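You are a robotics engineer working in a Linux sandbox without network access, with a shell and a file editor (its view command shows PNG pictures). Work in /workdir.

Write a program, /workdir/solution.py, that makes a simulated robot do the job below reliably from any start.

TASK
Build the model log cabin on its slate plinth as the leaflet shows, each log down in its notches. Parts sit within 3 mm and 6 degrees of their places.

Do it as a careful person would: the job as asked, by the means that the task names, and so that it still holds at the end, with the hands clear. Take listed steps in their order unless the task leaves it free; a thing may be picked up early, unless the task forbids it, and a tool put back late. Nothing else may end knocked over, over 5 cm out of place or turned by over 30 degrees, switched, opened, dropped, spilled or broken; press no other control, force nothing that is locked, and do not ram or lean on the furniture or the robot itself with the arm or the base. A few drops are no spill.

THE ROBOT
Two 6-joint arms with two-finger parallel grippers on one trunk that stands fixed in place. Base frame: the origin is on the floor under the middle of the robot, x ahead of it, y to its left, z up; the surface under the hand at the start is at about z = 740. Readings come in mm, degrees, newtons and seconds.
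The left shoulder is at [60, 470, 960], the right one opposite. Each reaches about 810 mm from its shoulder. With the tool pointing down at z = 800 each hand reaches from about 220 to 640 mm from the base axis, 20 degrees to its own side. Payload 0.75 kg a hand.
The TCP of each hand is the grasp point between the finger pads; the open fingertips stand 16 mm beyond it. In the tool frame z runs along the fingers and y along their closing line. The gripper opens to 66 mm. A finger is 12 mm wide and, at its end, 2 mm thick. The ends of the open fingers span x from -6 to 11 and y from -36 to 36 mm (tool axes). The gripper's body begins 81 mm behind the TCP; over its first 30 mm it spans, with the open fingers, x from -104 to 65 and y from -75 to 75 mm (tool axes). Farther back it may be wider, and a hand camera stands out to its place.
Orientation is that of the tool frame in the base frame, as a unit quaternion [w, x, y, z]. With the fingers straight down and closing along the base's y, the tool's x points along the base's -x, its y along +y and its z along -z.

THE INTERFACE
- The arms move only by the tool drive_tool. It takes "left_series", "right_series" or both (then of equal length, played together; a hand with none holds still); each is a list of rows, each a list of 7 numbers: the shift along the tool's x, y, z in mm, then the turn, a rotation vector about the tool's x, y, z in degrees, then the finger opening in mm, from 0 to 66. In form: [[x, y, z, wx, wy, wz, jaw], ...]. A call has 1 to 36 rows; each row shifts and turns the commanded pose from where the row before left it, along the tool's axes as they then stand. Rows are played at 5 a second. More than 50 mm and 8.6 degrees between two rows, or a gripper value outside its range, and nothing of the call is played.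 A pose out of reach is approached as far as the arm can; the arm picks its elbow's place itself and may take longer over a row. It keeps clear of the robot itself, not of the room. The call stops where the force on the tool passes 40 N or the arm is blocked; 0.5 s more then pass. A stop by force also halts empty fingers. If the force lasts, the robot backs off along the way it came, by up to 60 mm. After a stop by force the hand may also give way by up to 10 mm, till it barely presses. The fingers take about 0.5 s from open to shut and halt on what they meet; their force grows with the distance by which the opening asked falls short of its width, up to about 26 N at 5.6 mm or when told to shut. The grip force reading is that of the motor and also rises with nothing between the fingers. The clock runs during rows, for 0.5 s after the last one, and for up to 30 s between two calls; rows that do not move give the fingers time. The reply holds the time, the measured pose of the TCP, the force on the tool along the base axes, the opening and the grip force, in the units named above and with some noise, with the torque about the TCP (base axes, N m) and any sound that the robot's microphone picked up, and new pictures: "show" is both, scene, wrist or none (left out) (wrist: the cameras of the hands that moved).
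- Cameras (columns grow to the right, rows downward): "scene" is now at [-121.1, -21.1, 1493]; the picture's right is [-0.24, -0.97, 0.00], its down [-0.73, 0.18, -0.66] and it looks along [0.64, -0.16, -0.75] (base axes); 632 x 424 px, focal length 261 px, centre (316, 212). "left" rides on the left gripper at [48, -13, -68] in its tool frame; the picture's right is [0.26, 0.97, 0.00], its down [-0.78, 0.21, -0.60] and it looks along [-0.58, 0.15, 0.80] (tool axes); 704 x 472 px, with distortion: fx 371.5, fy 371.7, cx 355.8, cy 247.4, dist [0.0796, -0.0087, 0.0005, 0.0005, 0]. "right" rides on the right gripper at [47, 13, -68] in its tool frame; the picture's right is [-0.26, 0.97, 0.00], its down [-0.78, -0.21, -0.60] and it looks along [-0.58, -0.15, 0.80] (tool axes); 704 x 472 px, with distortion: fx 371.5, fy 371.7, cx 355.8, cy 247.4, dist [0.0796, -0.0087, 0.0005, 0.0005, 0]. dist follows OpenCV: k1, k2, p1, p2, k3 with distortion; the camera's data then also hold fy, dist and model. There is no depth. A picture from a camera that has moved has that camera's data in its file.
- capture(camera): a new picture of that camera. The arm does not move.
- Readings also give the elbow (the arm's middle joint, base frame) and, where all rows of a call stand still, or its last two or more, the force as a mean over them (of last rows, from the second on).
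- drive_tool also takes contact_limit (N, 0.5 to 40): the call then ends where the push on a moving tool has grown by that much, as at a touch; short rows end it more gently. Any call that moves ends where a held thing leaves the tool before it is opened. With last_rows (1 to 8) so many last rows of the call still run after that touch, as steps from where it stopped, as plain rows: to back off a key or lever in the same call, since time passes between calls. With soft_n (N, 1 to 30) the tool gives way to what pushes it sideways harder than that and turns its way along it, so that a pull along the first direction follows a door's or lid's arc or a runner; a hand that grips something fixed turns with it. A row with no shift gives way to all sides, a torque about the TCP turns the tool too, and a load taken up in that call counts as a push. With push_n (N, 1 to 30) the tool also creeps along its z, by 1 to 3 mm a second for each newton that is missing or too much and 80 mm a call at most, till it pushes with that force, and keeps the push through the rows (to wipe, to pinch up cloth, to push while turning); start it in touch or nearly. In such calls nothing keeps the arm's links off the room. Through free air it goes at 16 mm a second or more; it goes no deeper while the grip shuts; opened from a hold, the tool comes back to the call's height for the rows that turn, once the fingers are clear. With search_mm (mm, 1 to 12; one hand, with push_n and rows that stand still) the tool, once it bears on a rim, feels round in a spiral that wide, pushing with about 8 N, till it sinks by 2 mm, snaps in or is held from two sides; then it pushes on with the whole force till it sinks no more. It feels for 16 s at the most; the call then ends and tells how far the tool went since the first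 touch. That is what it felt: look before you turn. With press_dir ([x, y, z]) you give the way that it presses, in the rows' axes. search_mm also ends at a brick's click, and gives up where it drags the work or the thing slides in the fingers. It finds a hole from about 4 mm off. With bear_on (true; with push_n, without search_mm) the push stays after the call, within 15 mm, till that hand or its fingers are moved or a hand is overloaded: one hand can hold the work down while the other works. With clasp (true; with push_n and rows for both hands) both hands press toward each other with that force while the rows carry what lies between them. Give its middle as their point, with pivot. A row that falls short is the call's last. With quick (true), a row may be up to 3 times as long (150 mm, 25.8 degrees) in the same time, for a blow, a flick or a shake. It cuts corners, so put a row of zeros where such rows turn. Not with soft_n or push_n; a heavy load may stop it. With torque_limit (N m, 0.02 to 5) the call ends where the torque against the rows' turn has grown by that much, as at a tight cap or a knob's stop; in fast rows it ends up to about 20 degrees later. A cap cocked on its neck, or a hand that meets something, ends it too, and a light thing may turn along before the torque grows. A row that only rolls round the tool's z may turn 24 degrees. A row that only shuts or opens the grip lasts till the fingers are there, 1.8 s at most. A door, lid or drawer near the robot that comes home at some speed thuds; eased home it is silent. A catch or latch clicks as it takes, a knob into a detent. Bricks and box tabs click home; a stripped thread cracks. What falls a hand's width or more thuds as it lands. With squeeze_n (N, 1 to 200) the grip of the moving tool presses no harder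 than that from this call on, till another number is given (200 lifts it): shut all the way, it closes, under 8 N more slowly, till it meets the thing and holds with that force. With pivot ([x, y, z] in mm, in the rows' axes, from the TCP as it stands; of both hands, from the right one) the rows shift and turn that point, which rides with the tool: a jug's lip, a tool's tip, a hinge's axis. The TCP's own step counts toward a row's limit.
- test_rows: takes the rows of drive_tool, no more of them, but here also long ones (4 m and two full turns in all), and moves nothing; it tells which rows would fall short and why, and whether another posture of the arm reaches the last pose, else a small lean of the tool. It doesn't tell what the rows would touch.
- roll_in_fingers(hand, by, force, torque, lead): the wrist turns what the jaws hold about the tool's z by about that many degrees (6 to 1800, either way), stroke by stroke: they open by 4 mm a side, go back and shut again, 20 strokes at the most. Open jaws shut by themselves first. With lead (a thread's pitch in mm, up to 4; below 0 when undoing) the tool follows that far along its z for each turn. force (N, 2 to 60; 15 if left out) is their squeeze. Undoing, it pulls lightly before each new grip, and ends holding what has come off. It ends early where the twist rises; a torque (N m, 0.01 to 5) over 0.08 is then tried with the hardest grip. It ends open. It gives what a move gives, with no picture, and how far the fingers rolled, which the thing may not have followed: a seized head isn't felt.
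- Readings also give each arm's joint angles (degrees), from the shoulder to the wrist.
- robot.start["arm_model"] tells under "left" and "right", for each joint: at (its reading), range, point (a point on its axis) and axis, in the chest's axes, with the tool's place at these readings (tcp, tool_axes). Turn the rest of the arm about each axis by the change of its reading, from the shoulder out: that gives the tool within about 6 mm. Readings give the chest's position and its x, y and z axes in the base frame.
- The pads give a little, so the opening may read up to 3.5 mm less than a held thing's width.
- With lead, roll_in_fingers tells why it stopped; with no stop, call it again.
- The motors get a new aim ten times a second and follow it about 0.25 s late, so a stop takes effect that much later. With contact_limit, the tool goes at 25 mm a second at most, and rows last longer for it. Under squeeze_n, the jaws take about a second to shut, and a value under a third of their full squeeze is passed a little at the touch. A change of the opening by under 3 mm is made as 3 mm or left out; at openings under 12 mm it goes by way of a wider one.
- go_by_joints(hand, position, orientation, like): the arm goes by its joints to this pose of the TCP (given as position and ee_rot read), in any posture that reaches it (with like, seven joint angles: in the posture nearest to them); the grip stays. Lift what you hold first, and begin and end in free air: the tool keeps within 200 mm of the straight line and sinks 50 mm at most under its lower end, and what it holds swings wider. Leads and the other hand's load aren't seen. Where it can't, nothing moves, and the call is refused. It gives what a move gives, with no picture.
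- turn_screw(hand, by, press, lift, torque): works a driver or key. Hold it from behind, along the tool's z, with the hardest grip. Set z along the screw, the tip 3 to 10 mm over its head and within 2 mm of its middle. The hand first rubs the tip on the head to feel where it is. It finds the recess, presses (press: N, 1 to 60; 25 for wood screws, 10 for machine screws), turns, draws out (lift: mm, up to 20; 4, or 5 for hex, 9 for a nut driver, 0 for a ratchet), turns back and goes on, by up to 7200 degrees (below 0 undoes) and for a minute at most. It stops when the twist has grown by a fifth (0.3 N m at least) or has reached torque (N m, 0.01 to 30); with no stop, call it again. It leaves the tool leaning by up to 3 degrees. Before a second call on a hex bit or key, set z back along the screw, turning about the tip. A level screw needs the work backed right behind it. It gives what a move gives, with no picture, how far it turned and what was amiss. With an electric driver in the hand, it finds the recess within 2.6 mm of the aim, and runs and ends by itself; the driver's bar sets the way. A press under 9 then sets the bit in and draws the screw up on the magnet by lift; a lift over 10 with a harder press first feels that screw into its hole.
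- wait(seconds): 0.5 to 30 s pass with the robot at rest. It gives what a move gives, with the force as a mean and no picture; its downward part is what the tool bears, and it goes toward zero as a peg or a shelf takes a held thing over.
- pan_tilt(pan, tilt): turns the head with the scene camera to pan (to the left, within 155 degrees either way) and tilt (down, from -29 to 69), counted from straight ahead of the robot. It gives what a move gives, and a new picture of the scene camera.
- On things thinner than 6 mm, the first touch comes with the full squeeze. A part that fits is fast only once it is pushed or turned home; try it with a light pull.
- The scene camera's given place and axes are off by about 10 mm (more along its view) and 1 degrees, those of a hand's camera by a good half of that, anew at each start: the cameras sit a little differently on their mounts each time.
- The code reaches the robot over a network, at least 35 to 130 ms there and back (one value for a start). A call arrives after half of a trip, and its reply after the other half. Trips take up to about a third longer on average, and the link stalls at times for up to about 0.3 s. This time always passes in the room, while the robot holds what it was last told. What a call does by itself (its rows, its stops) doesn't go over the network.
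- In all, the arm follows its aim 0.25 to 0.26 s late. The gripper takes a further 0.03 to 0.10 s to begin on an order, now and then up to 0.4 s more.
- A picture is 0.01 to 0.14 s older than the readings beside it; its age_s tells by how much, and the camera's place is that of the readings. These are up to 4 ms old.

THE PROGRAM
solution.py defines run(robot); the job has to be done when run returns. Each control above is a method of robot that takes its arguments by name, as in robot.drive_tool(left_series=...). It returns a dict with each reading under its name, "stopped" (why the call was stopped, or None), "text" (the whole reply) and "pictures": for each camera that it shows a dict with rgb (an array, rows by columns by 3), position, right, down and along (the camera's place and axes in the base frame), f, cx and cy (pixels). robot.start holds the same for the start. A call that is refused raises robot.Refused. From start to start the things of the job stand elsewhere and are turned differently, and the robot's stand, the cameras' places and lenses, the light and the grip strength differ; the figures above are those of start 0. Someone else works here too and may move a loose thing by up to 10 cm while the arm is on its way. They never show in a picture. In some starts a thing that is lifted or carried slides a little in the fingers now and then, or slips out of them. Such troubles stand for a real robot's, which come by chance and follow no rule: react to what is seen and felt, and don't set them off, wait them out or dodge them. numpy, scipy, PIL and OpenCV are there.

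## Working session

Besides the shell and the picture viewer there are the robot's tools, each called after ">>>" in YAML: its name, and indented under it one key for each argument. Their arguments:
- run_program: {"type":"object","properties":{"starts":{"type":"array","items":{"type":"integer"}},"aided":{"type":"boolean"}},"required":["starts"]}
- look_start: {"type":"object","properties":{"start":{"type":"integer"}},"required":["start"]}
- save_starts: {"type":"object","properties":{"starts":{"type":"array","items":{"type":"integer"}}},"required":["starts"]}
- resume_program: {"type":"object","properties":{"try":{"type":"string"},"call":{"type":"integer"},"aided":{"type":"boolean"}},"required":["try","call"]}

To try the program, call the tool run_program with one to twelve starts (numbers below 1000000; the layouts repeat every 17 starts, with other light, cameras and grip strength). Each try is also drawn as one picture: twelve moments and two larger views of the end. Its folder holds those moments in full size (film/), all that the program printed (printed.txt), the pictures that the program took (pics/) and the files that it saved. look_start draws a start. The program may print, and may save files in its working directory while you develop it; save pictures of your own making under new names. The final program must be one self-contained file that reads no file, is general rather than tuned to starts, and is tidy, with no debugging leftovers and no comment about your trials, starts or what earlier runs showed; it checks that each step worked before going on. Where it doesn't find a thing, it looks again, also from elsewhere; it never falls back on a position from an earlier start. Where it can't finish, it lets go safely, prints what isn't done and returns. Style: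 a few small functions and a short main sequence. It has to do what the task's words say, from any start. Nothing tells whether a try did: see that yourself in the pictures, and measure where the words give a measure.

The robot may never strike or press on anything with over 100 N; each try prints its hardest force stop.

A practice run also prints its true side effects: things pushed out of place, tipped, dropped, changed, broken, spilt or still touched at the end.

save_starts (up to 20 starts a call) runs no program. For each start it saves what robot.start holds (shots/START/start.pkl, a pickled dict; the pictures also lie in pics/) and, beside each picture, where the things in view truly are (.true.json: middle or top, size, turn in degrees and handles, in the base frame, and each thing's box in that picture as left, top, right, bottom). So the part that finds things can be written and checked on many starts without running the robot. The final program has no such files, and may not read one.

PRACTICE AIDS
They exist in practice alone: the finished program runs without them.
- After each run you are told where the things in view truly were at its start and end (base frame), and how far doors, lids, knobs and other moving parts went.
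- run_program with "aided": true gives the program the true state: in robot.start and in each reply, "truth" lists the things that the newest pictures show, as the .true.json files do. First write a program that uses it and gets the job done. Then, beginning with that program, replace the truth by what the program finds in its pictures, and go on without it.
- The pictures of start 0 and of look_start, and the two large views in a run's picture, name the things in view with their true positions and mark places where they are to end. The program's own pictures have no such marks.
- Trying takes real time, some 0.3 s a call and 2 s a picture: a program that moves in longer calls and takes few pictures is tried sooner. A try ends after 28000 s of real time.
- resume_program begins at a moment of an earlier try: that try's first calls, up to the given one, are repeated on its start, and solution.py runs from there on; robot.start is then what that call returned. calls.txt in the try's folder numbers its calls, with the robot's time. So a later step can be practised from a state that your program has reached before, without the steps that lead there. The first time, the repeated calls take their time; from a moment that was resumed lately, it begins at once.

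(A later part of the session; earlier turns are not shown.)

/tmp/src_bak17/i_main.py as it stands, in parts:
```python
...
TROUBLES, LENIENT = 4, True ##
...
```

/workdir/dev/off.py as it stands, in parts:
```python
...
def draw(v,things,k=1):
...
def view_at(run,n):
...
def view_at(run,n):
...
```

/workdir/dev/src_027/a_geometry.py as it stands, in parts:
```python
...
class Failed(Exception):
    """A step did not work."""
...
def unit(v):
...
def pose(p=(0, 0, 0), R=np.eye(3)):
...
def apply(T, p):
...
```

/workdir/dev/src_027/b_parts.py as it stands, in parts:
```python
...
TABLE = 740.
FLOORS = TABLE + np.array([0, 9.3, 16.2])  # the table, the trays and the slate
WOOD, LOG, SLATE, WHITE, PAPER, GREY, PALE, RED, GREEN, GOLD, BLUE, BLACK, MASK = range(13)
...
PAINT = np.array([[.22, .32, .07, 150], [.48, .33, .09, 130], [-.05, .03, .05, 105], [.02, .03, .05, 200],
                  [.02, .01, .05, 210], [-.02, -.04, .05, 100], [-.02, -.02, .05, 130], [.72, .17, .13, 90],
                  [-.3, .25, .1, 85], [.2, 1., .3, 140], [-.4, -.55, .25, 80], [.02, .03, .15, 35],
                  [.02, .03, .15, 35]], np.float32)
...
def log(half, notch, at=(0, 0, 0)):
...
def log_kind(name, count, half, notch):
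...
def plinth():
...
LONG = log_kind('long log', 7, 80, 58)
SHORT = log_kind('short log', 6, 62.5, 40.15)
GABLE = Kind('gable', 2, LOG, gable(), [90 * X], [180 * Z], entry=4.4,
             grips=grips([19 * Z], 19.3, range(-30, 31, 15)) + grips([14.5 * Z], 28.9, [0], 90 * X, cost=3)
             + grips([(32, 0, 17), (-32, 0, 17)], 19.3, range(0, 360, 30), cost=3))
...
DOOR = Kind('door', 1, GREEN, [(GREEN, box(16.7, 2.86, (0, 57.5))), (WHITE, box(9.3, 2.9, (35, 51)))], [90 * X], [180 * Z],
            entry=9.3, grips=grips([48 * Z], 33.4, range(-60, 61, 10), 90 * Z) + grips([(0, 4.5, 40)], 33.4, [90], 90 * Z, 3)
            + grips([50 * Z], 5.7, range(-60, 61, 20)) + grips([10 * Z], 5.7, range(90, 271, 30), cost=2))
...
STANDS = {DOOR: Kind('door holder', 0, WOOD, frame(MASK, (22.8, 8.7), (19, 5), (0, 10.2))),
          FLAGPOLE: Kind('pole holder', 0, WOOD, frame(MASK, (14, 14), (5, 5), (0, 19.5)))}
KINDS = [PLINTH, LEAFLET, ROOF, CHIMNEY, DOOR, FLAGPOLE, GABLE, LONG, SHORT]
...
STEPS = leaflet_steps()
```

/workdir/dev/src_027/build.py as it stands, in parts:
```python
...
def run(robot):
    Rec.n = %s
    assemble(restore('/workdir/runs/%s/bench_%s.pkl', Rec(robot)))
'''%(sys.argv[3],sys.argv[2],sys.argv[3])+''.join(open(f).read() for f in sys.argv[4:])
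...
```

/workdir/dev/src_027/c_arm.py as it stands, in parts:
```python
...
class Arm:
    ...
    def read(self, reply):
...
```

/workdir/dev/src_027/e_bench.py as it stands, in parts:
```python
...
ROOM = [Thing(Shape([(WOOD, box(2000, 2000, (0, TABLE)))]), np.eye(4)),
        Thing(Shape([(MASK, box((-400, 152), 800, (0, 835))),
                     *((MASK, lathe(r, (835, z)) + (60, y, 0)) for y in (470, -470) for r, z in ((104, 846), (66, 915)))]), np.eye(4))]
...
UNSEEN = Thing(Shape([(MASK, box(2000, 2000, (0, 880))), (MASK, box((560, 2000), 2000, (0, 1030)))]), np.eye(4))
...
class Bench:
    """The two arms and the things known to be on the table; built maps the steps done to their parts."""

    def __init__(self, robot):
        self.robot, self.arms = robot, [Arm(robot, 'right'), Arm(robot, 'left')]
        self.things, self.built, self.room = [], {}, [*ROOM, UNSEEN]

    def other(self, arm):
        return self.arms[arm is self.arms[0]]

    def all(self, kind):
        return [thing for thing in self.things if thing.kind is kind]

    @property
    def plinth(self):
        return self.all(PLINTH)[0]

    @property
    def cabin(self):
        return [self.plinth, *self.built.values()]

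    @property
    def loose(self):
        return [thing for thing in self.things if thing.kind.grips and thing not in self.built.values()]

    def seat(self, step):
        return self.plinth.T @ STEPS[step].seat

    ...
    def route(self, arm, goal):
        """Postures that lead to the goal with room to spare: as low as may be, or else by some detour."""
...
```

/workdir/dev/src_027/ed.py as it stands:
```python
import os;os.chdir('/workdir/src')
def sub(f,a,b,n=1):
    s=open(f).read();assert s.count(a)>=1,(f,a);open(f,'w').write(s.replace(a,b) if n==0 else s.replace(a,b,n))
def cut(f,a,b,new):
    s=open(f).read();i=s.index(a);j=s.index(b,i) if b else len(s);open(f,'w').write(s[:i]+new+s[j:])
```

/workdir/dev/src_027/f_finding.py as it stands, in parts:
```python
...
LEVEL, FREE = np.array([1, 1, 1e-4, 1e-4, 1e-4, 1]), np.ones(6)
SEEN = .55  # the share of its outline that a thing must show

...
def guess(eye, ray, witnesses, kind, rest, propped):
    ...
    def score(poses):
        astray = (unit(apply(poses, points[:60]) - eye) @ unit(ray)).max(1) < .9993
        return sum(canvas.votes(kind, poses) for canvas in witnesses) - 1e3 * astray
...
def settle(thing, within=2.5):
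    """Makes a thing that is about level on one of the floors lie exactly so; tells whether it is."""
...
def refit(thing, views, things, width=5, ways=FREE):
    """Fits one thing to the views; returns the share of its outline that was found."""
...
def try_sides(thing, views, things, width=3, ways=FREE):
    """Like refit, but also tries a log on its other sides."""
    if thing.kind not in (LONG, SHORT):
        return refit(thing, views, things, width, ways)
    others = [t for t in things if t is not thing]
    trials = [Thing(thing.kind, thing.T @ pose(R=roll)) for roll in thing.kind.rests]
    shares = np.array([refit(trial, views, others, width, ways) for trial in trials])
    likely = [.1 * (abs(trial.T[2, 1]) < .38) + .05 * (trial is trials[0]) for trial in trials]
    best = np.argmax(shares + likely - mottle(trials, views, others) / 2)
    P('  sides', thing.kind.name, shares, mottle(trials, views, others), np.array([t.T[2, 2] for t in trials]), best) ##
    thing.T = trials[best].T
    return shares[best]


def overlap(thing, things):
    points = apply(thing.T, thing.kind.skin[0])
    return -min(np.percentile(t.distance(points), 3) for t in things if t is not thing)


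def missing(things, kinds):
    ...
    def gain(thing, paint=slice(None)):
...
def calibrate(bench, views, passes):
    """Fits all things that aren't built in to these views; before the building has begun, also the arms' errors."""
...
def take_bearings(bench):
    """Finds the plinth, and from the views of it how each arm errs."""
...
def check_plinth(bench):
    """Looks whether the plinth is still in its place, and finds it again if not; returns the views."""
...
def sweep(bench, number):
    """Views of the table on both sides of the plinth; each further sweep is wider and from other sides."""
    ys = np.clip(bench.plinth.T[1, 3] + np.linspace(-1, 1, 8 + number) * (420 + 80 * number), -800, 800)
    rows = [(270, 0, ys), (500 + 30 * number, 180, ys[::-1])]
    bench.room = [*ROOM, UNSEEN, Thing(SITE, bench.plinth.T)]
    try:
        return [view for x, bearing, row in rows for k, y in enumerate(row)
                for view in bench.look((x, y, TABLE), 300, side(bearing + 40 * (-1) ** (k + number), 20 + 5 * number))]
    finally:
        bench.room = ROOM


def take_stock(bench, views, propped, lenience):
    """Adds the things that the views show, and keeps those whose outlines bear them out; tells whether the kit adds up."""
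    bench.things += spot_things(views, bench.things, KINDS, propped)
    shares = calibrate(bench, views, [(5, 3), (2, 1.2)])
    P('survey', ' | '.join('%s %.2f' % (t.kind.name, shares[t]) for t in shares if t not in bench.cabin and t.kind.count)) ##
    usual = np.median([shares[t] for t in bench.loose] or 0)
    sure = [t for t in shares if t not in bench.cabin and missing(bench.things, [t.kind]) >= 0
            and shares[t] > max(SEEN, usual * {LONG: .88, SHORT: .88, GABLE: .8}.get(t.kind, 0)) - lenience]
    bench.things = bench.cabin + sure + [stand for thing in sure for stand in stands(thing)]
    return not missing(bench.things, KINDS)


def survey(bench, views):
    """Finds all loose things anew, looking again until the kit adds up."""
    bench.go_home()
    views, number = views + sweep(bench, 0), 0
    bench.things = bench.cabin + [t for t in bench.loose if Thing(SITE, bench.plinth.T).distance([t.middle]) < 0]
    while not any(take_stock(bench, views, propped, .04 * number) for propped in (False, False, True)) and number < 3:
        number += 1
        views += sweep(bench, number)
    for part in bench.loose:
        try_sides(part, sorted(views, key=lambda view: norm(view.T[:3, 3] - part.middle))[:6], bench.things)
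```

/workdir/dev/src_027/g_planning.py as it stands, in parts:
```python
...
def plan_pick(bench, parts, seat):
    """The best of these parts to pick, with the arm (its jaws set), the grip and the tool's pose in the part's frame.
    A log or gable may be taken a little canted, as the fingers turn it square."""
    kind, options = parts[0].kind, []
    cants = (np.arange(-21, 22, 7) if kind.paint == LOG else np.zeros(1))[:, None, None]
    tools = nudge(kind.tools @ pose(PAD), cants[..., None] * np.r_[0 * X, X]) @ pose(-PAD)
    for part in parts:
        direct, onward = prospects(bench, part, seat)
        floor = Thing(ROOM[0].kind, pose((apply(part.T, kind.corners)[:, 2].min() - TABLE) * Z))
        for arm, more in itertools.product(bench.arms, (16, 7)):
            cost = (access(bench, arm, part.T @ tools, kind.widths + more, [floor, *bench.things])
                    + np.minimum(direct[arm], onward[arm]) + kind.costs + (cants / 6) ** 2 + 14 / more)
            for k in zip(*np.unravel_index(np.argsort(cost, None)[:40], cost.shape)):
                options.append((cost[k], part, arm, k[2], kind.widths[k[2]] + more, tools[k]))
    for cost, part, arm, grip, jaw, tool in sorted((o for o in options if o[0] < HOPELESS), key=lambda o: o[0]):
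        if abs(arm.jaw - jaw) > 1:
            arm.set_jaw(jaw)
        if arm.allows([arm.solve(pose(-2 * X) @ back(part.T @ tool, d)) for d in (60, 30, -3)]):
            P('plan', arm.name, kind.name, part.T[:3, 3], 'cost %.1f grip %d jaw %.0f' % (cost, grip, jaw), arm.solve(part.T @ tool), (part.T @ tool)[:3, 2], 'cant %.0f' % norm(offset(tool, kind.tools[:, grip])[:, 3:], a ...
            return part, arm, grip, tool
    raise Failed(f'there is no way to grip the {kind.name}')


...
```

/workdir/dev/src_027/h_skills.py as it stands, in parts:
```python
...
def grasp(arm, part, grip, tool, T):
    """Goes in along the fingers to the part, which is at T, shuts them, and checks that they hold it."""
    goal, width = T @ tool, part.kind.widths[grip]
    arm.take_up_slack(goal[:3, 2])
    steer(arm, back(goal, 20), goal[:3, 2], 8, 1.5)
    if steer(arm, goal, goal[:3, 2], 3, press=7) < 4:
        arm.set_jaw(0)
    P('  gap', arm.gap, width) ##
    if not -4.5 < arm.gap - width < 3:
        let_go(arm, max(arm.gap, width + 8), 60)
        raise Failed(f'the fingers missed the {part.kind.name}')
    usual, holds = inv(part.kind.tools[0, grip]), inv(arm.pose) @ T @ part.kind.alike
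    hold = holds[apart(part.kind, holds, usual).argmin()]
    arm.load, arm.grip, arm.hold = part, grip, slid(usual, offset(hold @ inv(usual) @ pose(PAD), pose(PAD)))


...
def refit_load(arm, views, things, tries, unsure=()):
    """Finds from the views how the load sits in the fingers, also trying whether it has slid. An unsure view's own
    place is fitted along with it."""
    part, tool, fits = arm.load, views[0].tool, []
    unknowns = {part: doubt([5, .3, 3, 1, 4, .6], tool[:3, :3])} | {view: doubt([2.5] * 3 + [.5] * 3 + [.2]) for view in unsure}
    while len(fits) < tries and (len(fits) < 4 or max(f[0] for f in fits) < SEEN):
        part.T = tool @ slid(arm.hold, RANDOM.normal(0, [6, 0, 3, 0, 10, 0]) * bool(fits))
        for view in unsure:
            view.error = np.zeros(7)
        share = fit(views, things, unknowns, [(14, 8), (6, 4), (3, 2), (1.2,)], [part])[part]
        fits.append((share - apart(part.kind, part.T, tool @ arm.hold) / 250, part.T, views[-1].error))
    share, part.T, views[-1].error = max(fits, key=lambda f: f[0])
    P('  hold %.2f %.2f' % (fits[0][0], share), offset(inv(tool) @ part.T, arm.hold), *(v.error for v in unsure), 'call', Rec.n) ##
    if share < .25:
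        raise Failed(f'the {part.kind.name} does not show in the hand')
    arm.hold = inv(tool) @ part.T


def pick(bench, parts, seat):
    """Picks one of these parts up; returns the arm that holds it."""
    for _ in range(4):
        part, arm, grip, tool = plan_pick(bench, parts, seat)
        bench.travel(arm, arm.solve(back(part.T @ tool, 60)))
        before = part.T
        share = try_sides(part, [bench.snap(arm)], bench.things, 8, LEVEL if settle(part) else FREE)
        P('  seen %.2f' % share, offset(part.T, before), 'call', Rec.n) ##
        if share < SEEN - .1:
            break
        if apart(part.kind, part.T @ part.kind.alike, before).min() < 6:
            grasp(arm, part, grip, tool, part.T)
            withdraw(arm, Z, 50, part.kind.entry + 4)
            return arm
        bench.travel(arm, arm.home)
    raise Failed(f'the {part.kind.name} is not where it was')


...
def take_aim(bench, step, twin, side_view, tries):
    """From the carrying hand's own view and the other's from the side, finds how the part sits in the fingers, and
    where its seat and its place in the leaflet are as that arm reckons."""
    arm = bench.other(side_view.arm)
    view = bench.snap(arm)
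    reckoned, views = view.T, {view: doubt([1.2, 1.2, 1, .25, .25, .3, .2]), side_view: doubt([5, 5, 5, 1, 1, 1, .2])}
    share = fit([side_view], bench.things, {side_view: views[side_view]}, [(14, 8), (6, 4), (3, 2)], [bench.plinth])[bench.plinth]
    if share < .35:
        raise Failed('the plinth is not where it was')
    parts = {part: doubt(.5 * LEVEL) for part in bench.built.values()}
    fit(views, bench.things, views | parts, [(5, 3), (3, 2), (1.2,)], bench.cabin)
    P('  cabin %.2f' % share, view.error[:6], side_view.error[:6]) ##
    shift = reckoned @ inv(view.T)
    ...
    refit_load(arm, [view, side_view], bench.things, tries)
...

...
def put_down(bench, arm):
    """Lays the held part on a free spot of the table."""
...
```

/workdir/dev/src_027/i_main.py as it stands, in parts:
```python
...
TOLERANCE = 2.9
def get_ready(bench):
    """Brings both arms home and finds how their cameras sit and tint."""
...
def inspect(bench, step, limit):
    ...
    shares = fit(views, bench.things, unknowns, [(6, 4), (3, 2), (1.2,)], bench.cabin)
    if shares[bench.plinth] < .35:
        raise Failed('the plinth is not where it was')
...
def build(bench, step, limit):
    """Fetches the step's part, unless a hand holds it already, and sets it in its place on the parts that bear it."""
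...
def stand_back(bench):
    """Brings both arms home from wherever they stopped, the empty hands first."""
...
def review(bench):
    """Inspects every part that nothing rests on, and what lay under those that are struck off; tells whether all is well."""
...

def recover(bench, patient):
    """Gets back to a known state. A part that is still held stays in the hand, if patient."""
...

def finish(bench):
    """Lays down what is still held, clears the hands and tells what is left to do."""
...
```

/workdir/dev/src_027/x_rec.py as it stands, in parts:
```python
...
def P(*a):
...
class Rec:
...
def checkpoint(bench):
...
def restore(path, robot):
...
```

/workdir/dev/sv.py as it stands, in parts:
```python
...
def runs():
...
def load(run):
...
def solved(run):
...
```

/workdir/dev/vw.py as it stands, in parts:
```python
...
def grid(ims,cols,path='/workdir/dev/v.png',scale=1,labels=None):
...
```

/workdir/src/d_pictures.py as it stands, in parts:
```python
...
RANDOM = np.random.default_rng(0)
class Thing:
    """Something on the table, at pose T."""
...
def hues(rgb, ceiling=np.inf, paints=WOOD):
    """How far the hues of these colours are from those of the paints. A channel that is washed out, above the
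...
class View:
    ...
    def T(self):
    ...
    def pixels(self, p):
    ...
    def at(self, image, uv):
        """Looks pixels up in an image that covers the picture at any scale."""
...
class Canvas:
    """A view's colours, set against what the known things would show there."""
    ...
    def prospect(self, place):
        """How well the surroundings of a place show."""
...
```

```bash
cd /workdir/src && python - <<'E'
from ed import *
f='f_finding.py'
sub(f,"astray = (unit(apply(poses, points[:60]) - eye) @ unit(ray)).max(1) < .9993","astray = norm(np.cross(apply(poses, points[:60]) - eye, unit(ray)), axis=2).min(1) > max(11, kind.size / 12)")
sub(f,'''def overlap(thing, things):''','''def try_lengths(log, views, things):
    """Makes a log as long, and shifts it along itself as far, as suits the colours best."""
    canvases = [Canvas(view, [t for t in things if t is not log] + ROOM[1:]) for view in views]
    trials = [Thing(kind, log.T @ pose(x * X)) for kind in LOGS for x in np.linspace(-35, 35, 9)]
    best = max(trials, key=lambda trial: sum(canvas.gain(trial).sum() for canvas in canvases))
    if best.kind is not log.kind or norm(best.middle - log.middle) > 1: P('  length', log.kind.name, log.middle, '->', best.kind.name, best.middle) ##
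    log.kind, log.T = best.kind, best.T


def nearest(views, thing, count):
    return sorted(views, key=lambda view: norm(view.T[:3, 3] - thing.middle))[:count]


def overlap(thing, things):''')
sub(f,"""    shares = calibrate(bench, views, [(5, 3), (2, 1.2)])
""","""    for part in bench.loose:
        if part.kind in LOGS:
            try_lengths(part, nearest(views, part, 16), bench.things)
    shares = calibrate(bench, views, [(5, 3), (2, 1.2)])
""")
sub(f,"sorted(views, key=lambda view: norm(view.T[:3, 3] - part.middle))[:6]","nearest(views, part, 6)")
sub(f,"(LONG, SHORT)","LOGS",0)
sub('b_parts.py',"""SHORT = log_kind('short log', 6, 62.5, 40.15)
""","""SHORT = log_kind('short log', 6, 62.5, 40.15)
LOGS = LONG, SHORT
""")
E
python build.py && cd ../dev && export OMP_NUM_THREADS=1 OPENBLAS_NUM_THREADS=1 && timeout 575 python sv.py; grep -h length /tmp/sv_0*
```

```text
1643 lines
024_start8 L8 passes 1 50s leaflet [147.  17.] []
024_start13 L13 passes 2 78s leaflet [143. -49.] []
027_start17 L0 passes 2 79s leaflet [179.  48.] []
027_start18 L1 passes 1 51s leaflet [217.   0.] []
027_start19 L2 passes 1 47s leaflet [230. -23.] []
027_start20 L3 passes 1 50s leaflet [201.   0.] []
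025_start21 L4 passes 2 79s leaflet [180. -33.] []
025_start22 L5 passes 1 50s leaflet [181.  39.] []
027_start23 L6 passes 3 159s leaflet [226. -16.] ['short log@280,-356 off 999', 'short log@332,-354 off 999', 'short log@384,-352 off 999', 'long log@381,265 off 51', 'short log@436,-351 off 999', 'short log@488,-349 off 999', 'short log@540,-347 off 999', 'no long log', 'no short log']
025_start24 L7 passes 1 48s leaflet [215. -11.] []
027_start25 L8 passes 1 47s leaflet [147.  15.] []
025_start26 L9 passes 2 75s leaflet [178.  55.] []
025_start28 L11 passes 1 45s leaflet [223. -17.] []
027_start29 L12 passes 2 74s leaflet [214. -41.] []
027_start30 L13 passes 1 45s leaflet [142. -49.] []
  length short log [324.18 178.27 758.3 ] -> long log [324.7  195.75 759.11]
  length short log [376.5  213.5  748.78] -> long log [376.31 204.79 748.03]
  length long log [ 287.71 -479.53  776.68] -> long log [ 287.67 -445.09  770.43]
  length short log [480.64 174.63 758.65] -> long log [481.42 192.12 758.65]
  length short log [323.58 178.83 759.61] -> long log [324.12 196.32 759.85]
  length short log [321.17  43.64 761.62] -> long log [321.39  61.13 761.48]
  length short log [274.62 172.61 758.65] -> long log [275.32 190.1  758.65]
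  length short log [438.69 188.83 760.45] -> long log [438.16 206.29 761.35]
  length long log [ 273.78 -505.27  762.46] -> long log [ 274.24 -470.37  759.8 ]
  length short log [370.56 138.49 760.97] -> long log [369.88 155.96 761.74]
  length short log [363.9  143.84 763.61] -> long log [364.11 161.27 765.1 ]
  length short log [259.48 143.96 758.65] -> long log [259.56 161.46 758.65]
  length long log [ 282.46 -514.33  769.12] -> long log [ 281.3  -548.81  775.03]
  length short log [483.84 174.02 756.5 ] -> long log [484.75 156.66 754.43]
  length short log [430.67 143.78 763.11] -> long log [430.25 161.21 764.59]
  length short log [417.94 139.54 761.88] -> long log [416.04 156.92 762.58]
  length short log [366.3  135.62 764.36] -> long log [364.43 153.01 764.9 ]
  length short log [427.03  73.86 758.65] -> long log [427.27  56.36 758.65]
  length long log [ 279.31 -410.19  754.04] -> short log [ 280.26 -445.18  754.21]
  length long log [ 279.96 -375.97  758.65] -> short log [ 279.57 -358.48  758.65]
  length long log [ 379.58 -554.87  758.65] -> short log [ 379.71 -537.37  758.65]
  length long log [269.53 196.77 758.65] -> long log [271.13 161.81 758.65]
  length short log [478.96 187.27 756.25] -> long log [479.44 178.54 756.02]
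```

```bash
cd /workdir/dev && export OMP_NUM_THREADS=1 OPENBLAS_NUM_THREADS=1 && grep -E "length|survey| 2[3-9][0-9]\.  ?7" /tmp/sv_027_start23.txt | cut -c1-420; cat > t56.py <<'E'
"""t56 run x,y [n]: crops of the solved survey round a place"""
import sys;sys.path.insert(0,'/workdir/dev')
from off import *
import sv
run=sys.argv[1];c=np.array([*eval(sys.argv[2]),765.])
b,V=sv.solved(run)
C=sorted([Canvas(v,b.things[:2]+ROOM[1:]) for v in V],key=lambda k:-k.prospect(c))
ims=[]
for w in C[:6]:
    v=w.view;uv=v.pixels(apply(inv(v.T),c)).astype(int);im=draw(v,b.things,2)
    im=cv2.copyMakeBorder(im,300,300,300,300,0);x,y=np.clip(uv*2+300,280,[im.shape[1]-280,im.shape[0]-280]);ims.append(im[y-240:y+240,x-280:x+280])
grid(ims,3)
E
python t56.py 027_start23 381,265; python -c "
import json
print([(x['name'],x['centre'],x['yaw'],x.get('tilt')) for x in json.load(open('/workdir/shots/6/pics/000_scene.true.json'))['things'] if 'long' in x['name']])"
```

```text
  explain | gable 617/617 0.52 [434. 235. 737.] [ 0.32 -0.1   0.94] | long log 927/927 0.80 [433. 261. 760.] [0.01 0.05 1.  ] | short log 814/814 0.75 [431. 244. 763.] [-0.07  0.05  1.  ] | gable 736/736 0.67 [433. 242. 748.] [0.09 0.08 0.99]
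  explain | gable 356/356 0.40 [267. 278. 765.] [-0.11  0.96 -0.25] | long log 467/467 0.67 [318. 325. 761.] [0.01 0.01 1.  ] | short log 417/417 0.64 [316. 308. 766.] [-0.07 -0.    1.  ] | gable 367/367 0.61 [315. 308. 752.] [ 0.03 -0.1   0.99]
  explain | gable 660/660 0.72 [272. 253. 745.] [ 0.17 -0.22  0.96] | long log 786/786 0.77 [277. 273. 761.] [ 0.01 -0.06  1.  ] | short log 709/709 0.73 [277. 256. 765.] [-0.07 -0.06  1.  ]
  explain | long log 830/830 0.78 [583. 307. 758.] [0.07 0.13 0.99] | short log 746/746 0.72 [589. 292. 758.] [0.06 0.12 0.99]
  explain | gable 703/703 0.70 [489. 247. 743.] [ 0.01 -0.26  0.97] | long log 836/836 0.78 [485. 258. 759.] [-0. -0.  1.] | short log 720/720 0.74 [486. 273. 763.] [0.02 0.05 1.  ] | gable 675/675 0.67 [489. 274. 752.] [-0.09  0.27  0.96]
  length long log [ 279.31 -410.19  754.04] -> short log [ 280.26 -445.18  754.21]
  length long log [ 279.96 -375.97  758.65] -> short log [ 279.57 -358.48  758.65]
survey leaflet 0.77 | roof 0.75 | chimney 0.80 | door 0.68 | flagpole 0.69 | long log 0.81 | long log 0.69 | long log 0.79 | short log 0.55 | long log 0.76 | long log 0.78 | long log 0.80 | gable 0.72 | gable 0.64 | short log 0.78 | short log 0.78 | short log 0.75 | short log 0.78 | short log 0.74 | short log 0.74
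survey leaflet 0.77 | roof 0.75 | chimney 0.79 | door 0.68 | flagpole 0.68 | long log 0.81 | long log 0.68 | long log 0.78 | long log 0.76 | long log 0.78 | long log 0.80 | gable 0.72 | gable 0.65 | short log 0.74 | short log 0.78 | short log 0.78 | short log 0.78 | short log 0.75 | short log 0.74
  explain | short log 152/152 0.75 [379. 249. 765.] [0.12 0.69 0.71] | gable 126/126 0.73 [380. 248. 753.] [ 0.02 -0.1   1.  ]
survey leaflet 0.77 | roof 0.75 | chimney 0.79 | door 0.68 | flagpole 0.68 | long log 0.81 | long log 0.68 | long log 0.78 | long log 0.76 | long log 0.78 | long log 0.80 | gable 0.72 | gable 0.65 | short log 0.74 | short log 0.78 | short log 0.78 | short log 0.78 | short log 0.75 | short log 0.74 | short log 0.76
[('long log', [271.0, 278.0, 759.0], -94.0, 0), ('long log', [312.0, 330.0, 759.0], 83.0, 0), ('long log', [375.0, 270.0, 759.0], -94.0, 0), ('long log', [426.0, 266.0, 759.0], -94.0, 0), ('long log', [478.0, 262.0, 759.0], -94.0, 0), ('long log', [576.0, 310.0, 757.0], -63.0, 9), ('long log', [391.0, 146.0, 759.0], -4.0, 0)]
```

View /workdir/dev/v.png

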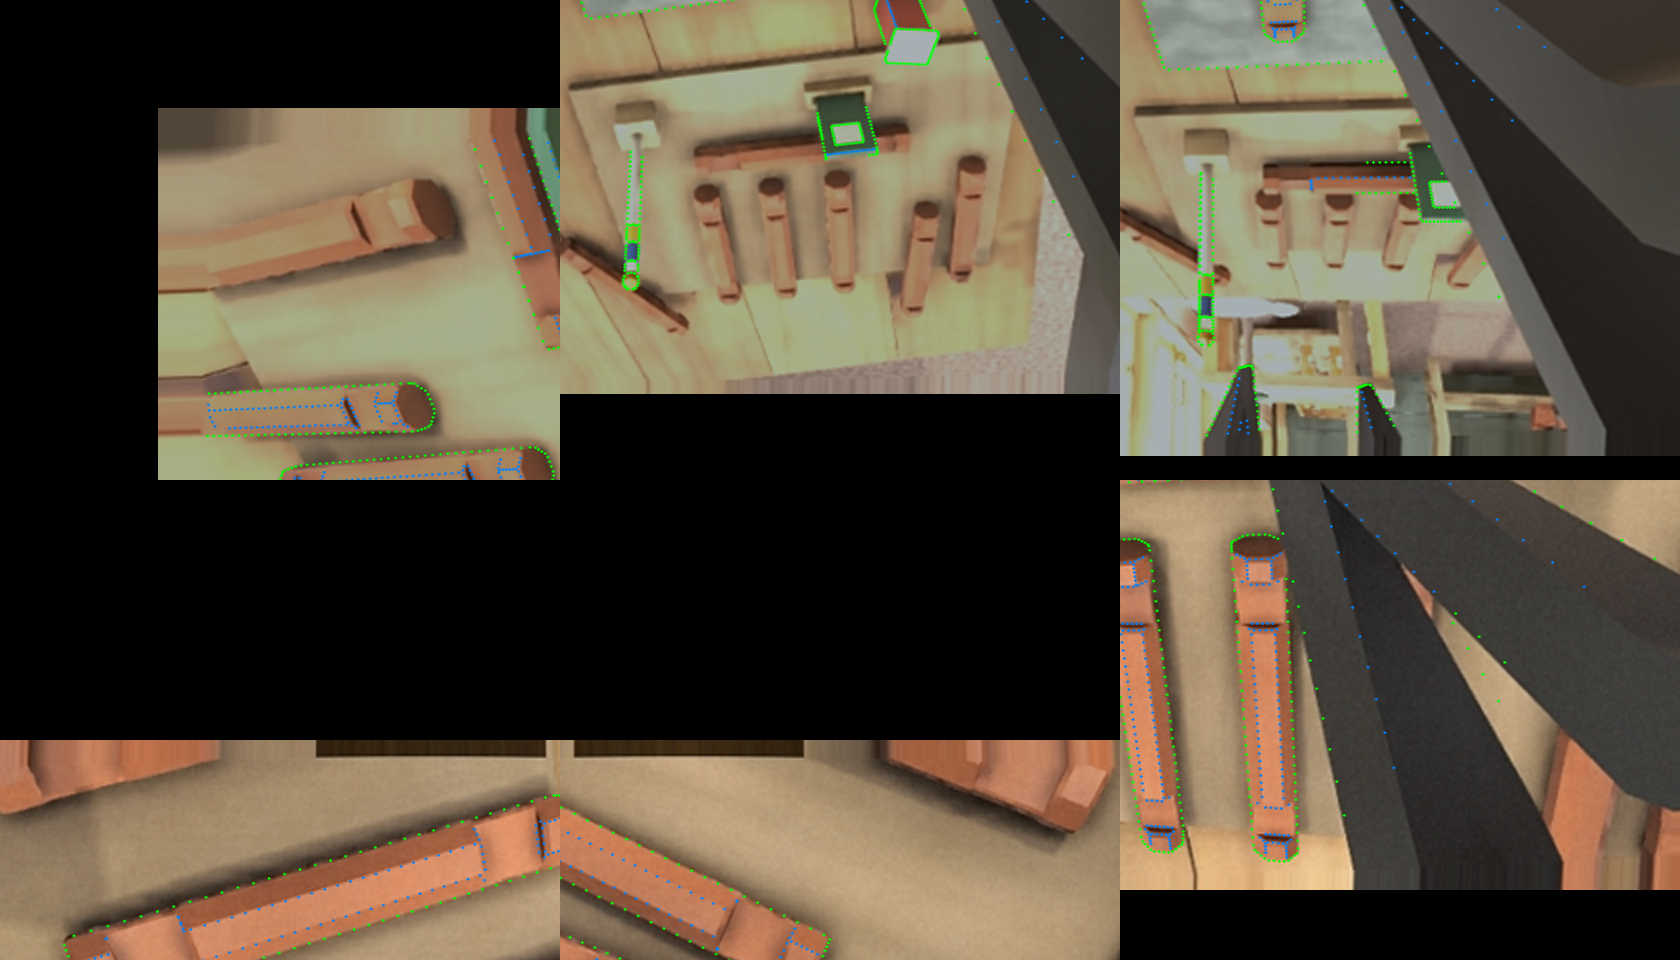

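```bash
cd /workdir/dev && export OMP_NUM_THREADS=1 OPENBLAS_NUM_THREADS=1 && cat t47.py; cat > t57.py <<'E'
import sys;sys.path.insert(0,'/workdir/dev')
from off import *
import sv
def cover(b,V):
    ys=b.plinth.T[1,3]+np.arange(-520,521,40)
    G=np.array([[x,y,760.] for x in range(200,641,40) for y in ys]);n=0
    for v in V:
        c=Canvas(v,[]);p=apply(inv(v.T),G);n=n+((v.at(c.depth,v.pixels(p))>abs(p[:,2]))&(norm(p,axis=1)<480)&(p[:,2]>0))
    for r in n.reshape(-1,len(ys)): print(''.join(str(min(k,9)) for k in r))
if __name__=='__main__':
  for run in ('027_start23','027_start30'):
    b,V=sv.solved(run);cover(b,V);print()
E
python t57.py
```

```text
"""offline smoke test with a kinematic robot"""
import sys,re;sys.path.insert(0,'/workdir/dev')
from off import *
os.chdir('/tmp')
class Kin:
    Refused=KeyError
    def __init__(s,b): s.b=b;b.robot=s;s.T={a.name:a.fk(a.aim) for a in b.arms};s.g={a.name:a.gap for a in b.arms};[setattr(a,'robot',s) for a in b.arms]
    def r(s):
        r=dict(stopped=None)
        for a in s.b.arms:
            T=a.fk(a.ik(s.T[a.name])+SAG);h=a.name;r|={h+'_position':T[:3,3],h+'_ee_rot':np.roll(Rotation.from_matrix(T[:3,:3]).as_quat(),1),h+'_finger_gap':max(s.g[h],19 if s.g[h]==0 else 0),h+'_wrist_force':0}
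        Rec.last=r;return r
    def drive_tool(s,**k):
        for h in s.T:
            for row in k.get(h+'_series',[]): s.T[h]=s.T[h]@pose(row[:3],rot(row[3:6]));s.g[h]=row[6]
        return s.r()
    def go_by_joints(s,**k): return s.r()
    def test_rows(s,**k): return {}
if __name__=='__main__':
    run='025_start26';N=shots(run);n=max(k for k in N if k<912);b,v=view_at(run,n);Kin(b);S.P=lambda *a:a[0][:4]!='    ' and print(*a)
    g=next(a for a in b.arms if a.load)
    for _ in range(3): plan_pass(b,g,np.minimum(*[x[b.other(g)] for x in prospects(b,g.load,b.seat(len(b.built)))]))
    stand_back(b);print([a.at_home for a in b.arms])
    b.room=[*ROOM,UNSEEN,Thing(SITE,b.plinth.T)];note(b);b.room=ROOM
    b,v=view_at('025_start21',507);Kin(b);a=v.arm;print(b.leeway(a,a.q).min());S.P=print;steer(a,raised(a.pose,.8)@pose(X),-Z,1,.4,a.hold[:3,3],2);a.load=None;stand_back(b);print([a.at_home for a in b.arms])
123332342233778656542223320
122333333357799998752333311
122333247689999997894333211
244543368999999999995332211
245534447799999998976322100
134343545999999998444322000
232343545899999996342332221
222343345999999997333233221
122233335999999987533333321
122333334787999966543333331
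121322233555677854543333330
100222124445644433443233320

233334453467655774433222220
123334444569998897544433321
122334354589999997874433221
122233478579999999797533322
023334456779999999957623211
012234435799999999966432210
232242234999999999986443211
122333222679999997765443222
123333322377999986634243222
133333333345498885443333221
033323334333438876554333211
023322333323324655543333111
```

```bash
cd /workdir/dev && export OMP_NUM_THREADS=1 OPENBLAS_NUM_THREADS=1 && grep -E "^plan.*door|door is not|seen.*call (9[5-9]|10[0-9]|11[01]).$|STEP 12" ../runs/027_start30/out.txt | cut -c1-250; cat t39.py; python t39.py 027_start30 "[962,1029]" 2 1.2
```

```text
STEP 12 door call 958 time 1289.5 cpu 122 22:50:36
plan right door [304.44  14.2  749.3 ] cost 4.0 grip 18 jaw 49 [ 55.78  43.26  90.05  39.79  22.6  120.2 ] [ 0.01  0.5  -0.87] cant 0
  seen 0.43 [-0.4   0.89 -0.   -0.    0.   -0.11] call 962
TROUBLE the door is not where it was call 962 
STEP 12 door call 1025 time 1434.7 cpu 139 22:52:49
plan right door [304.33  14.31 749.3 ] cost 3.6 grip 18 jaw 49 [ 55.81  43.26  90.06  39.74  22.56 120.32] [ 0.01  0.5  -0.87] cant 0
  seen 0.44 [-0.5   1.06 -0.    0.   -0.    0.06] call 1029
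TROUBLE the door is not where it was call 1029 
STEP 12 door call 1092 time 1592.4 cpu 157 22:55:15
plan right door [304.25  14.24 749.3 ] cost 3.6 grip 7 jaw 49 [ 55.8   43.25  90.07  39.79  22.58 120.22] [ 0.01  0.5  -0.87] cant 0
  seen 0.54 [-0.22  0.66 -0.    0.   -0.   -0.13] call 1096
import sys;sys.path.insert(0,'/workdir/dev')
from off import *
run=sys.argv[1];V={n:view_at(run,n) for n in eval(sys.argv[2])}
grid([draw(v,b.things) for b,v in V.values()],int(sys.argv[3]),scale=float(sys.argv[4]),labels=list(V))
```

View /workdir/dev/v.png

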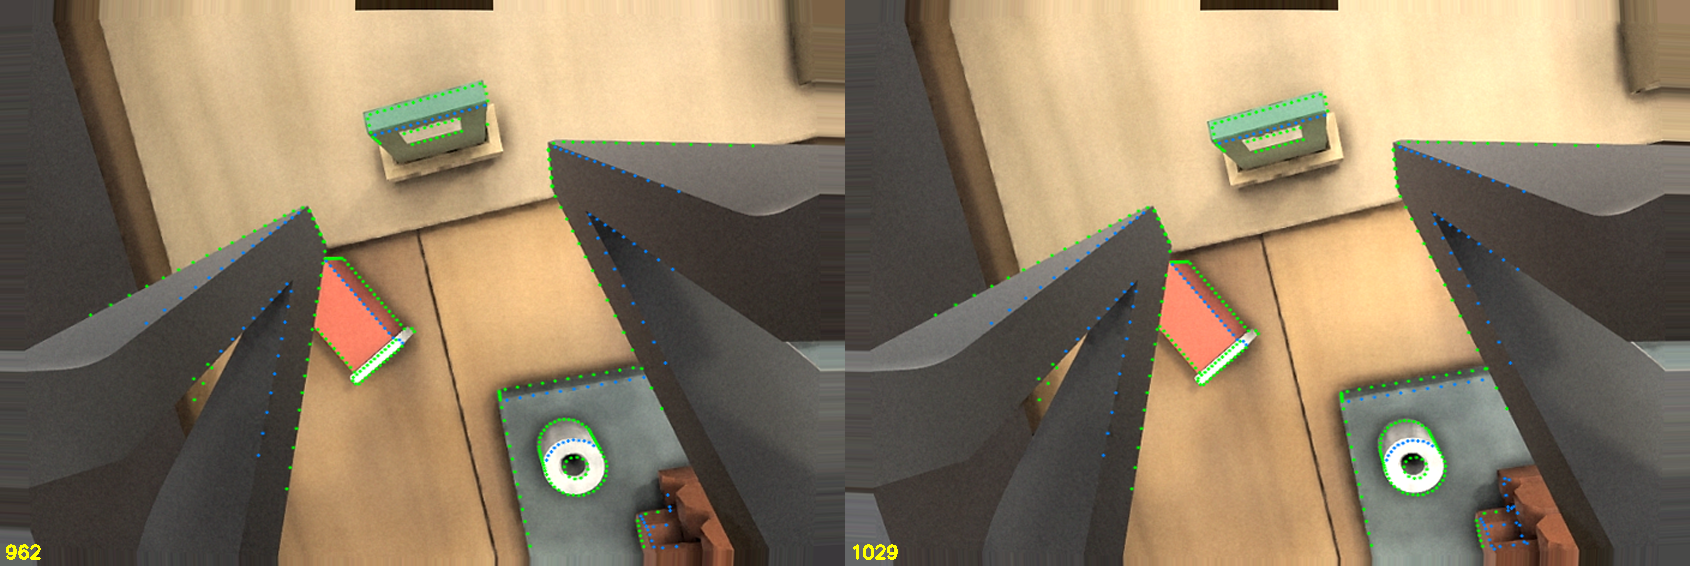

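```bash
cd /workdir/dev && cat > t58.py <<'E'
import glob,re,sys,collections,numpy as np
D=collections.defaultdict(list)
for d in sorted(glob.glob('/workdir/runs/0*_start*')):
    if d.split('/')[-1][:3]<sys.argv[1]: continue
    kind=None
    for l in open(d+'/out.txt'):
        w=l.split()
        if l.startswith('plan'): kind=w[2]
        if l.startswith('  seen'): D['seen',kind].append(float(w[1]))
        if l.startswith('  hold'): D['hold',kind].append(float(w[2]))
        if l.startswith('INSPECT'): D['insp',w[2]].append(float(re.search(r' (\d\.\d\d) ',l)[1]))
        if l.startswith('  cabin'): D['cabin',''].append(float(w[1]))
for k in sorted(D,key=str): print(k,len(D[k]),'med',np.median(D[k]).round(2),sorted(D[k])[:10])
E
python t58.py 024
```

```text
('cabin', '') 708 med 0.79 [0.42, 0.43, 0.59, 0.59, 0.6, 0.63, 0.64, 0.64, 0.64, 0.64]
('hold', 'chimney') 32 med 0.74 [0.63, 0.63, 0.64, 0.65, 0.66, 0.67, 0.71, 0.71, 0.72, 0.72]
('hold', 'door') 32 med 0.66 [0.43, 0.45, 0.55, 0.56, 0.57, 0.58, 0.59, 0.6, 0.6, 0.61]
('hold', 'flagpole') 30 med 0.7 [0.56, 0.63, 0.64, 0.65, 0.66, 0.66, 0.66, 0.67, 0.67, 0.68]
('hold', 'gable') 74 med 0.69 [0.59, 0.61, 0.61, 0.62, 0.63, 0.64, 0.64, 0.64, 0.65, 0.65]
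('hold', 'long') 298 med 0.69 [0.42, 0.45, 0.46, 0.47, 0.47, 0.48, 0.49, 0.49, 0.5, 0.5]
('hold', 'roof') 36 med 0.68 [0.57, 0.6, 0.62, 0.62, 0.62, 0.63, 0.64, 0.65, 0.65, 0.65]
('hold', 'short') 249 med 0.72 [0.43, 0.47, 0.49, 0.5, 0.5, 0.51, 0.51, 0.53, 0.54, 0.54]
('insp', 'chimney') 35 med 0.8 [0.77, 0.78, 0.78, 0.78, 0.78, 0.79, 0.79, 0.79, 0.79, 0.79]
('insp', 'door') 44 med 0.7 [0.51, 0.58, 0.61, 0.61, 0.62, 0.62, 0.62, 0.62, 0.63, 0.65]
('insp', 'flagpole') 27 med 0.74 [0.7, 0.7, 0.72, 0.72, 0.73, 0.73, 0.73, 0.73, 0.73, 0.74]
('insp', 'gable') 66 med 0.77 [0.69, 0.7, 0.7, 0.7, 0.7, 0.71, 0.71, 0.71, 0.74, 0.75]
('insp', 'long') 210 med 0.78 [0.47, 0.49, 0.58, 0.66, 0.68, 0.69, 0.7, 0.7, 0.71, 0.71]
('insp', 'roof') 22 med 0.76 [0.06, 0.73, 0.73, 0.73, 0.73, 0.73, 0.75, 0.75, 0.76, 0.76]
('insp', 'short') 187 med 0.78 [0.54, 0.57, 0.64, 0.68, 0.69, 0.69, 0.69, 0.7, 0.7, 0.7]
('seen', 'chimney') 16 med 0.8 [0.76, 0.77, 0.78, 0.78, 0.79, 0.79, 0.8, 0.8, 0.8, 0.8]
('seen', 'door') 21 med 0.52 [0.01, 0.36, 0.43, 0.43, 0.44, 0.46, 0.47, 0.47, 0.48, 0.51]
('seen', 'flagpole') 15 med 0.71 [0.58, 0.63, 0.66, 0.67, 0.68, 0.7, 0.71, 0.71, 0.72, 0.72]
('seen', 'gable') 37 med 0.7 [0.54, 0.55, 0.56, 0.59, 0.6, 0.61, 0.63, 0.64, 0.65, 0.65]
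('seen', 'long') 155 med 0.8 [0.05, 0.59, 0.64, 0.65, 0.65, 0.65, 0.66, 0.69, 0.71, 0.72]
('seen', 'roof') 17 med 0.77 [0.71, 0.73, 0.73, 0.74, 0.74, 0.75, 0.76, 0.76, 0.77, 0.78]
('seen', 'short') 120 med 0.8 [0.02, 0.7, 0.7, 0.7, 0.7, 0.72, 0.74, 0.74, 0.75, 0.77]
```

```bash
cd /workdir/runs && grep -E "^  hold [0-9.]+ 0\.(4|5[01])" 02[4-7]*/out.txt | sed -E 's/\/out.txt//; s/ +/ /g' | cut -c1-150; grep -E "^INSPECT [0-9]+ [a-z ]+0\.[45]" 02[4-7]*/out.txt | sed -E 's/\/out.txt//; s/ +/ /g' | cut -c1-150; cd ../dev; export OMP_NUM_THREADS=1 OPENBLAS_NUM_THREADS=1; cat > t59.py <<'E'
import sys,re;sys.path.insert(0,'/workdir/dev')
from off import *
import sv
for s,run in sv.runs().items():
    L=open(f'/workdir/runs/{run}/out.txt').read();m=re.search(r'plan \w+ door.*\n(?:  route.*\n)*  seen (\S+).*call (\d+)',L)
    if not m: continue
    b,v=view_at(run,int(m[2]));d=b.all(DOOR)[0];sh=refit(d,[v],b.things,8,LEVEL)
    c=Canvas(v,b.all(STANDS[DOOR]));cells,_,paint=c.cover(d);P_=np.full(cells.shape,-1);P_[cells]=paint;rgb=cv2.blur(v.rgb,(3,3))[1::4,1::4]
    o=[]
    for p in (GREEN,WHITE):
        k=cv2.erode((P_==p).astype(np.uint8),np.ones((3,3) if p==GREEN else (2,2)))>0
        if k.sum(): o.append(np.percentile(np.c_[hues(rgb[k])+PAINT[0,:2],rgb[k].max(1)/100],[15,85] if p==GREEN else [50],0).T.ravel())
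    print(s,m[1],'%.2f'%sh,*o)
E
python t59.py
```

```text
025_start21: hold 0.49 0.49 [-0.33 -0.2 -0.21 -0.28 0.07 -0.2 ] [ 0.01 0.97 1.02 -0.09 -0.21 -0.01 0.01] call 556
025_start21: hold 0.50 0.51 [ 0.51 -0.12 -0.35 -0.35 -0.4 -0.09] [ 0.02 2.17 0.76 0.02 -0.05 -0.08 0.05] call 781
025_start22: hold 0.50 0.50 [ 0.04 -0. -0.03 -0.25 -0.65 -0.07] call 823
025_start24: hold 0.44 0.50 [ 5.24 0.48 -3.91 0.08 6.06 0.14] [-0.82 1.07 0.71 -0.09 0.65 0.11 0.01] call 592
025_start24: hold 0.50 0.51 [ 1.98 0.28 -2.42 0.47 1.23 0.14] [-0.02 1.35 0.77 0.04 -0.03 -0. 0.04] call 787
025_start24: hold 0.49 0.49 [-1.54 0.31 -2.24 0.56 1.42 0.16] [-1.83 1.49 -0.59 -0.15 -0.02 0.23 0.01] call 1037
027_start17: hold 0.42 0.42 [ 0.92 0.13 -1.17 -0.03 0.62 0.02] [ 0.42 -0.44 -0.14 0.03 0.12 -0.1 0.02] call 568
027_start18: hold 0.45 0.45 [-4.54 -0.01 -0.35 -0.08 -3.95 -0.15] call 1068
027_start18: hold 0.46 0.47 [-1.52 0.22 -0. 0.06 -0.66 0.2 ] [ 1.05 0.39 0.62 -0.02 -0.29 -0.11 0.02] call 1249
027_start23: hold 0.45 0.46 [-0.97 0.06 -0.63 0.03 0. -0. ] call 342
027_start23: hold 0.45 0.45 [-0.07 0.03 -0.13 0.09 -0.17 -0.08] call 364
027_start23: hold 0.51 0.51 [-0.14 -0.13 -0.42 0.13 0.57 -0.16] [ 1.37 -0.43 0.87 0.12 -0.18 -0.18 -0.01] call 412
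027_start23: hold 0.51 0.51 [-2.12 -0.07 2.42 -0.26 -0.37 -0.27] call 743
027_start23: hold 0.49 0.49 [-0.58 0.06 -0.17 0.19 0.27 -0.02] call 1015
027_start23: hold 0.49 0.50 [-0.27 0.01 0.11 0.06 0.26 -0.02] call 1045
027_start23: hold 0.48 0.50 [-0.18 -0.02 0.12 0. -0.07 -0.06] call 1075
027_start23: hold 0.47 0.47 [-0.31 0.03 0.11 0.04 0.21 -0.09] call 1116
027_start23: hold 0.51 0.51 [-0.39 -0.05 0.5 -0.15 -0.13 -0.11] call 1146
027_start23: hold 0.50 0.51 [-0.47 -0.04 0.35 -0.09 -0.14 -0.08] call 1181
027_start25: hold 0.45 0.47 [ 0.97 0.11 0. 0.41 -0.11 -0.37] [ 0.98 -0.59 0.06 -0.06 -0.37 -0.1 0.02] call 820
027_start25: hold 0.43 0.43 [ 3.58 0.03 2.94 -0.24 4.23 0.23] call 939
027_start29: hold 0.47 0.48 [-0.64 0.14 0.85 -0.09 2. -0.44] [-0.84 1.19 -0.55 -0.13 -0.35 0.07 0.05] call 1145
027_start30: hold 0.49 0.50 [ 0.53 0.16 -1.05 0.57 0.81 0.23] [-0.51 0.65 0.35 -0.06 -0.05 -0. 0.01] call 795
027_start32: hold 0.43 0.43 [-0.05 -0.14 -0.06 -0.04 0.05 0.11] call 222
027_start32: hold 0.48 0.50 [-0.17 -0.05 -0.34 -0.76 1.56 -0.14] [ 0.92 0.54 -0.08 -0.08 -0.02 -0.2 0.04] call 1131
025_start21:INSPECT 12 door 0.58 0.75 [ 0.06 -0.14 0.32 0.03 0.16 0.18] off 0.4 rise 0.4 call 1532
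027_start17:INSPECT 12 door 0.51 0.78 [-0.14 -0.45 0.2 -0.12 -0.03 0.01] off 0.5 rise 0.2 call 1522
027_start23:INSPECT 0 short log 0.54 0.70 [ 0.54 -1.05 0.34 -0.14 -0.62 0.27] off 1.2 rise 0.6 call 313
027_start23:INSPECT 1 short log 0.57 0.70 [ 0.57 -0.68 0.22 -0.06 0.31 0.38] off 0.9 rise 0.3 call 313
027_start23:INSPECT 2 long log 0.47 0.76 [-0.3 0.29 0.42 0.23 -0.22 0.92] off 0.6 rise 0.8 call 382
027_start23:INSPECT 2 long log 0.49 0.77 [-0.34 0.26 0.29 -0.09 -0.29 0.88] off 0.5 rise 0.7 call 477
027_start23:INSPECT 6 long log 0.58 0.76 [ 0.18 0.47 0.49 -0.53 -0.33 0.41] off 0.7 rise 1.0 call 684
17 0.46 0.46 [-0.33  0.    0.18  0.27  1.08  1.65] [0.08 0.17 1.73]
18 0.36 0.36 [-0.33 -0.27  0.17  0.2   1.56  1.59]
19 0.62 0.62 [-0.3   0.02  0.16  0.27  0.87  1.34] [0.08 0.14 1.69]
20 0.47 0.47 [-0.28  0.01  0.17  0.27  1.02  1.47] [0.07 0.16 1.7 ]
21 0.51 0.51 [-0.3   0.    0.16  0.27  0.65  1.09] [0.08 0.15 1.32]
22 0.43 0.43 [-0.29 -0.01  0.17  0.27  0.97  1.47] [0.07 0.16 1.69]
24 0.68 0.68 [-0.32 -0.24  0.3   0.35  0.47  0.57] [0.06 0.11 1.27]
25 0.61 0.61 [-0.31 -0.01  0.18  0.3   0.69  1.39] [0.08 0.13 1.55]
26 0.01 0.01 [0.14 0.17 0.24 0.26 1.17 1.73] [0.14 0.25 1.59]
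28 0.55 0.55 [-0.3   0.02  0.18  0.28  0.88  1.51] [0.08 0.14 1.73]
29 0.57 0.57 [-0.29  0.01  0.17  0.3   0.7   1.31] [0.08 0.14 1.46]
30 0.43 0.43 [-0.3   0.02  0.18  0.3   0.91  1.63] [0.1  0.17 1.76]
31 0.69 0.69 [-0.3  -0.24  0.29  0.33  0.63  0.71] [0.07 0.11 1.59]
32 0.56 0.56 [-0.32  0.    0.17  0.29  0.77  1.43] [0.07 0.14 1.51]
```

```bash
cd /workdir/src && python - <<'E'
from ed import *
sub('f_finding.py',"rows = [(270, 0, ys), (500 + 30 * number, 180, ys[::-1])]","rows = [(260, 0, ys), (390, 90 + 180 * number, ys[::-1]), (520 + 30 * number, 180, ys)]")
f='g_planning.py'
sub(f,"""        floor = Thing(ROOM[0].kind, pose((apply(part.T, kind.corners)[:, 2].min() - TABLE) * Z))
""","""        height = max(apply(part.T, kind.corners)[:, 2].min(), FLOORS[0 if settle(part) else 1])
        floor = Thing(ROOM[0].kind, pose((height - TABLE) * Z))
""")
sub(f,"""(cants / 6) ** 2 + 14 / more)
""","""(cants / 6) ** 2 + 14 / more)
            cost += RANDOM.uniform(0, 4 * bench.setbacks, len(kind.costs))
""")
sub(f,"""    A log or gable may be taken a little canted, as the fingers turn it square.\"\"\"""","""    A log or gable may be taken a little canted, as the fingers turn it square. After setbacks the choice varies.\"\"\"""")
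sub('e_bench.py',"self.things, self.built, self.room = [], {}, [*ROOM, UNSEEN]","self.things, self.built, self.room, self.troubles = [], {}, [*ROOM, UNSEEN], []")
sub('e_bench.py','''built maps the steps done to their parts."""''','''built maps the steps done to their parts, and troubles tells
    for each trouble how many steps were done by then."""''')
sub('e_bench.py','''    def seat(self, step):''','''    @property
    def setbacks(self):
        return self.troubles.count(len(self.built))

    def seat(self, step):''')
f='i_main.py'
cut(f,'def recover(bench, patient):','def finish(bench):','''def recover(bench):
    """Gets back to a known state. A part that is still held stays in the hand for two more tries."""
    loaded = [arm for arm in bench.arms if arm.load]
    if not (loaded and bench.setbacks % 3):
        for arm in loaded:
            put_down(bench, arm)
        views = check_plinth(bench)
        review(bench)
        survey(bench, views)


def assemble(bench):
    """Builds step by step, and starts afresh from what there is after each trouble."""
    while len(bench.troubles) < 20 and bench.setbacks < 7:
        try:
            if bench.troubles:
                stand_back(bench)
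            if not bench.things:
                get_ready(bench)
                survey(bench, take_bearings(bench))
            elif bench.troubles:
                recover(bench)
            while len(bench.built) < len(STEPS):
                checkpoint(bench) ##
                first_go = max(bench.troubles, default=-2) < len(bench.built) - 1
                build(bench, min(set(range(len(STEPS))) - set(bench.built)), TOLERANCE - .5 * first_go)
            if review(bench):
                return
            raise Failed('a part has come out of place')
        except (Failed, ValueError, bench.robot.Refused) as trouble:
            P('TROUBLE', trouble, 'call', Rec.n, '' if isinstance(trouble, Failed) else traceback.format_exc()) ##
            print(f'Trouble: {trouble}')
            bench.troubles.append(len(bench.built))
            if len(bench.troubles) >= TROUBLES or bench.setbacks >= 4: return ##


''')
f='h_skills.py'
sub(f,"press=7) < 4:","press=7) < 7.5:")
sub(f,"if share < SEEN - .1:","if share < GLIMPSED:")
sub(f,"if share < .25:","if share < GLIMPSED:")
sub(f,"if share < .35:","if share < GLIMPSED:")
sub('i_main.py',"if shares[bench.plinth] < .35:","if shares[bench.plinth] < GLIMPSED:")
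sub('f_finding.py',"SEEN = .55  # the share of its outline that a thing must show","SEEN, GLIMPSED = .55, .3  # the share of its outline that a thing must show to be found, and to be found again")
sub('build.py',"    assemble(restore('/workdir/runs/%s/bench_%s.pkl', Rec(robot)))","    bench = restore('/workdir/runs/%s/bench_%s.pkl', Rec(robot)); bench.troubles = []\n    assemble(bench)")
E
cat > x_survey.py <<'E'
def _run(robot):
    bench = Bench(Rec(robot))
    get_ready(bench)
    survey(bench, take_bearings(bench))
    checkpoint(bench)
    P('END', [k.name for k in KINDS if missing(bench.things, [k])], Rec.n, 'cpu %.0f' % time.process_time())
E
python build.py x_survey.py; ls ../shots | tr '\n' ' '
```

```text
1655 lines
0 1 10 11 12 13 14 15 16 2 3 4 5 6 7 8 9 
```

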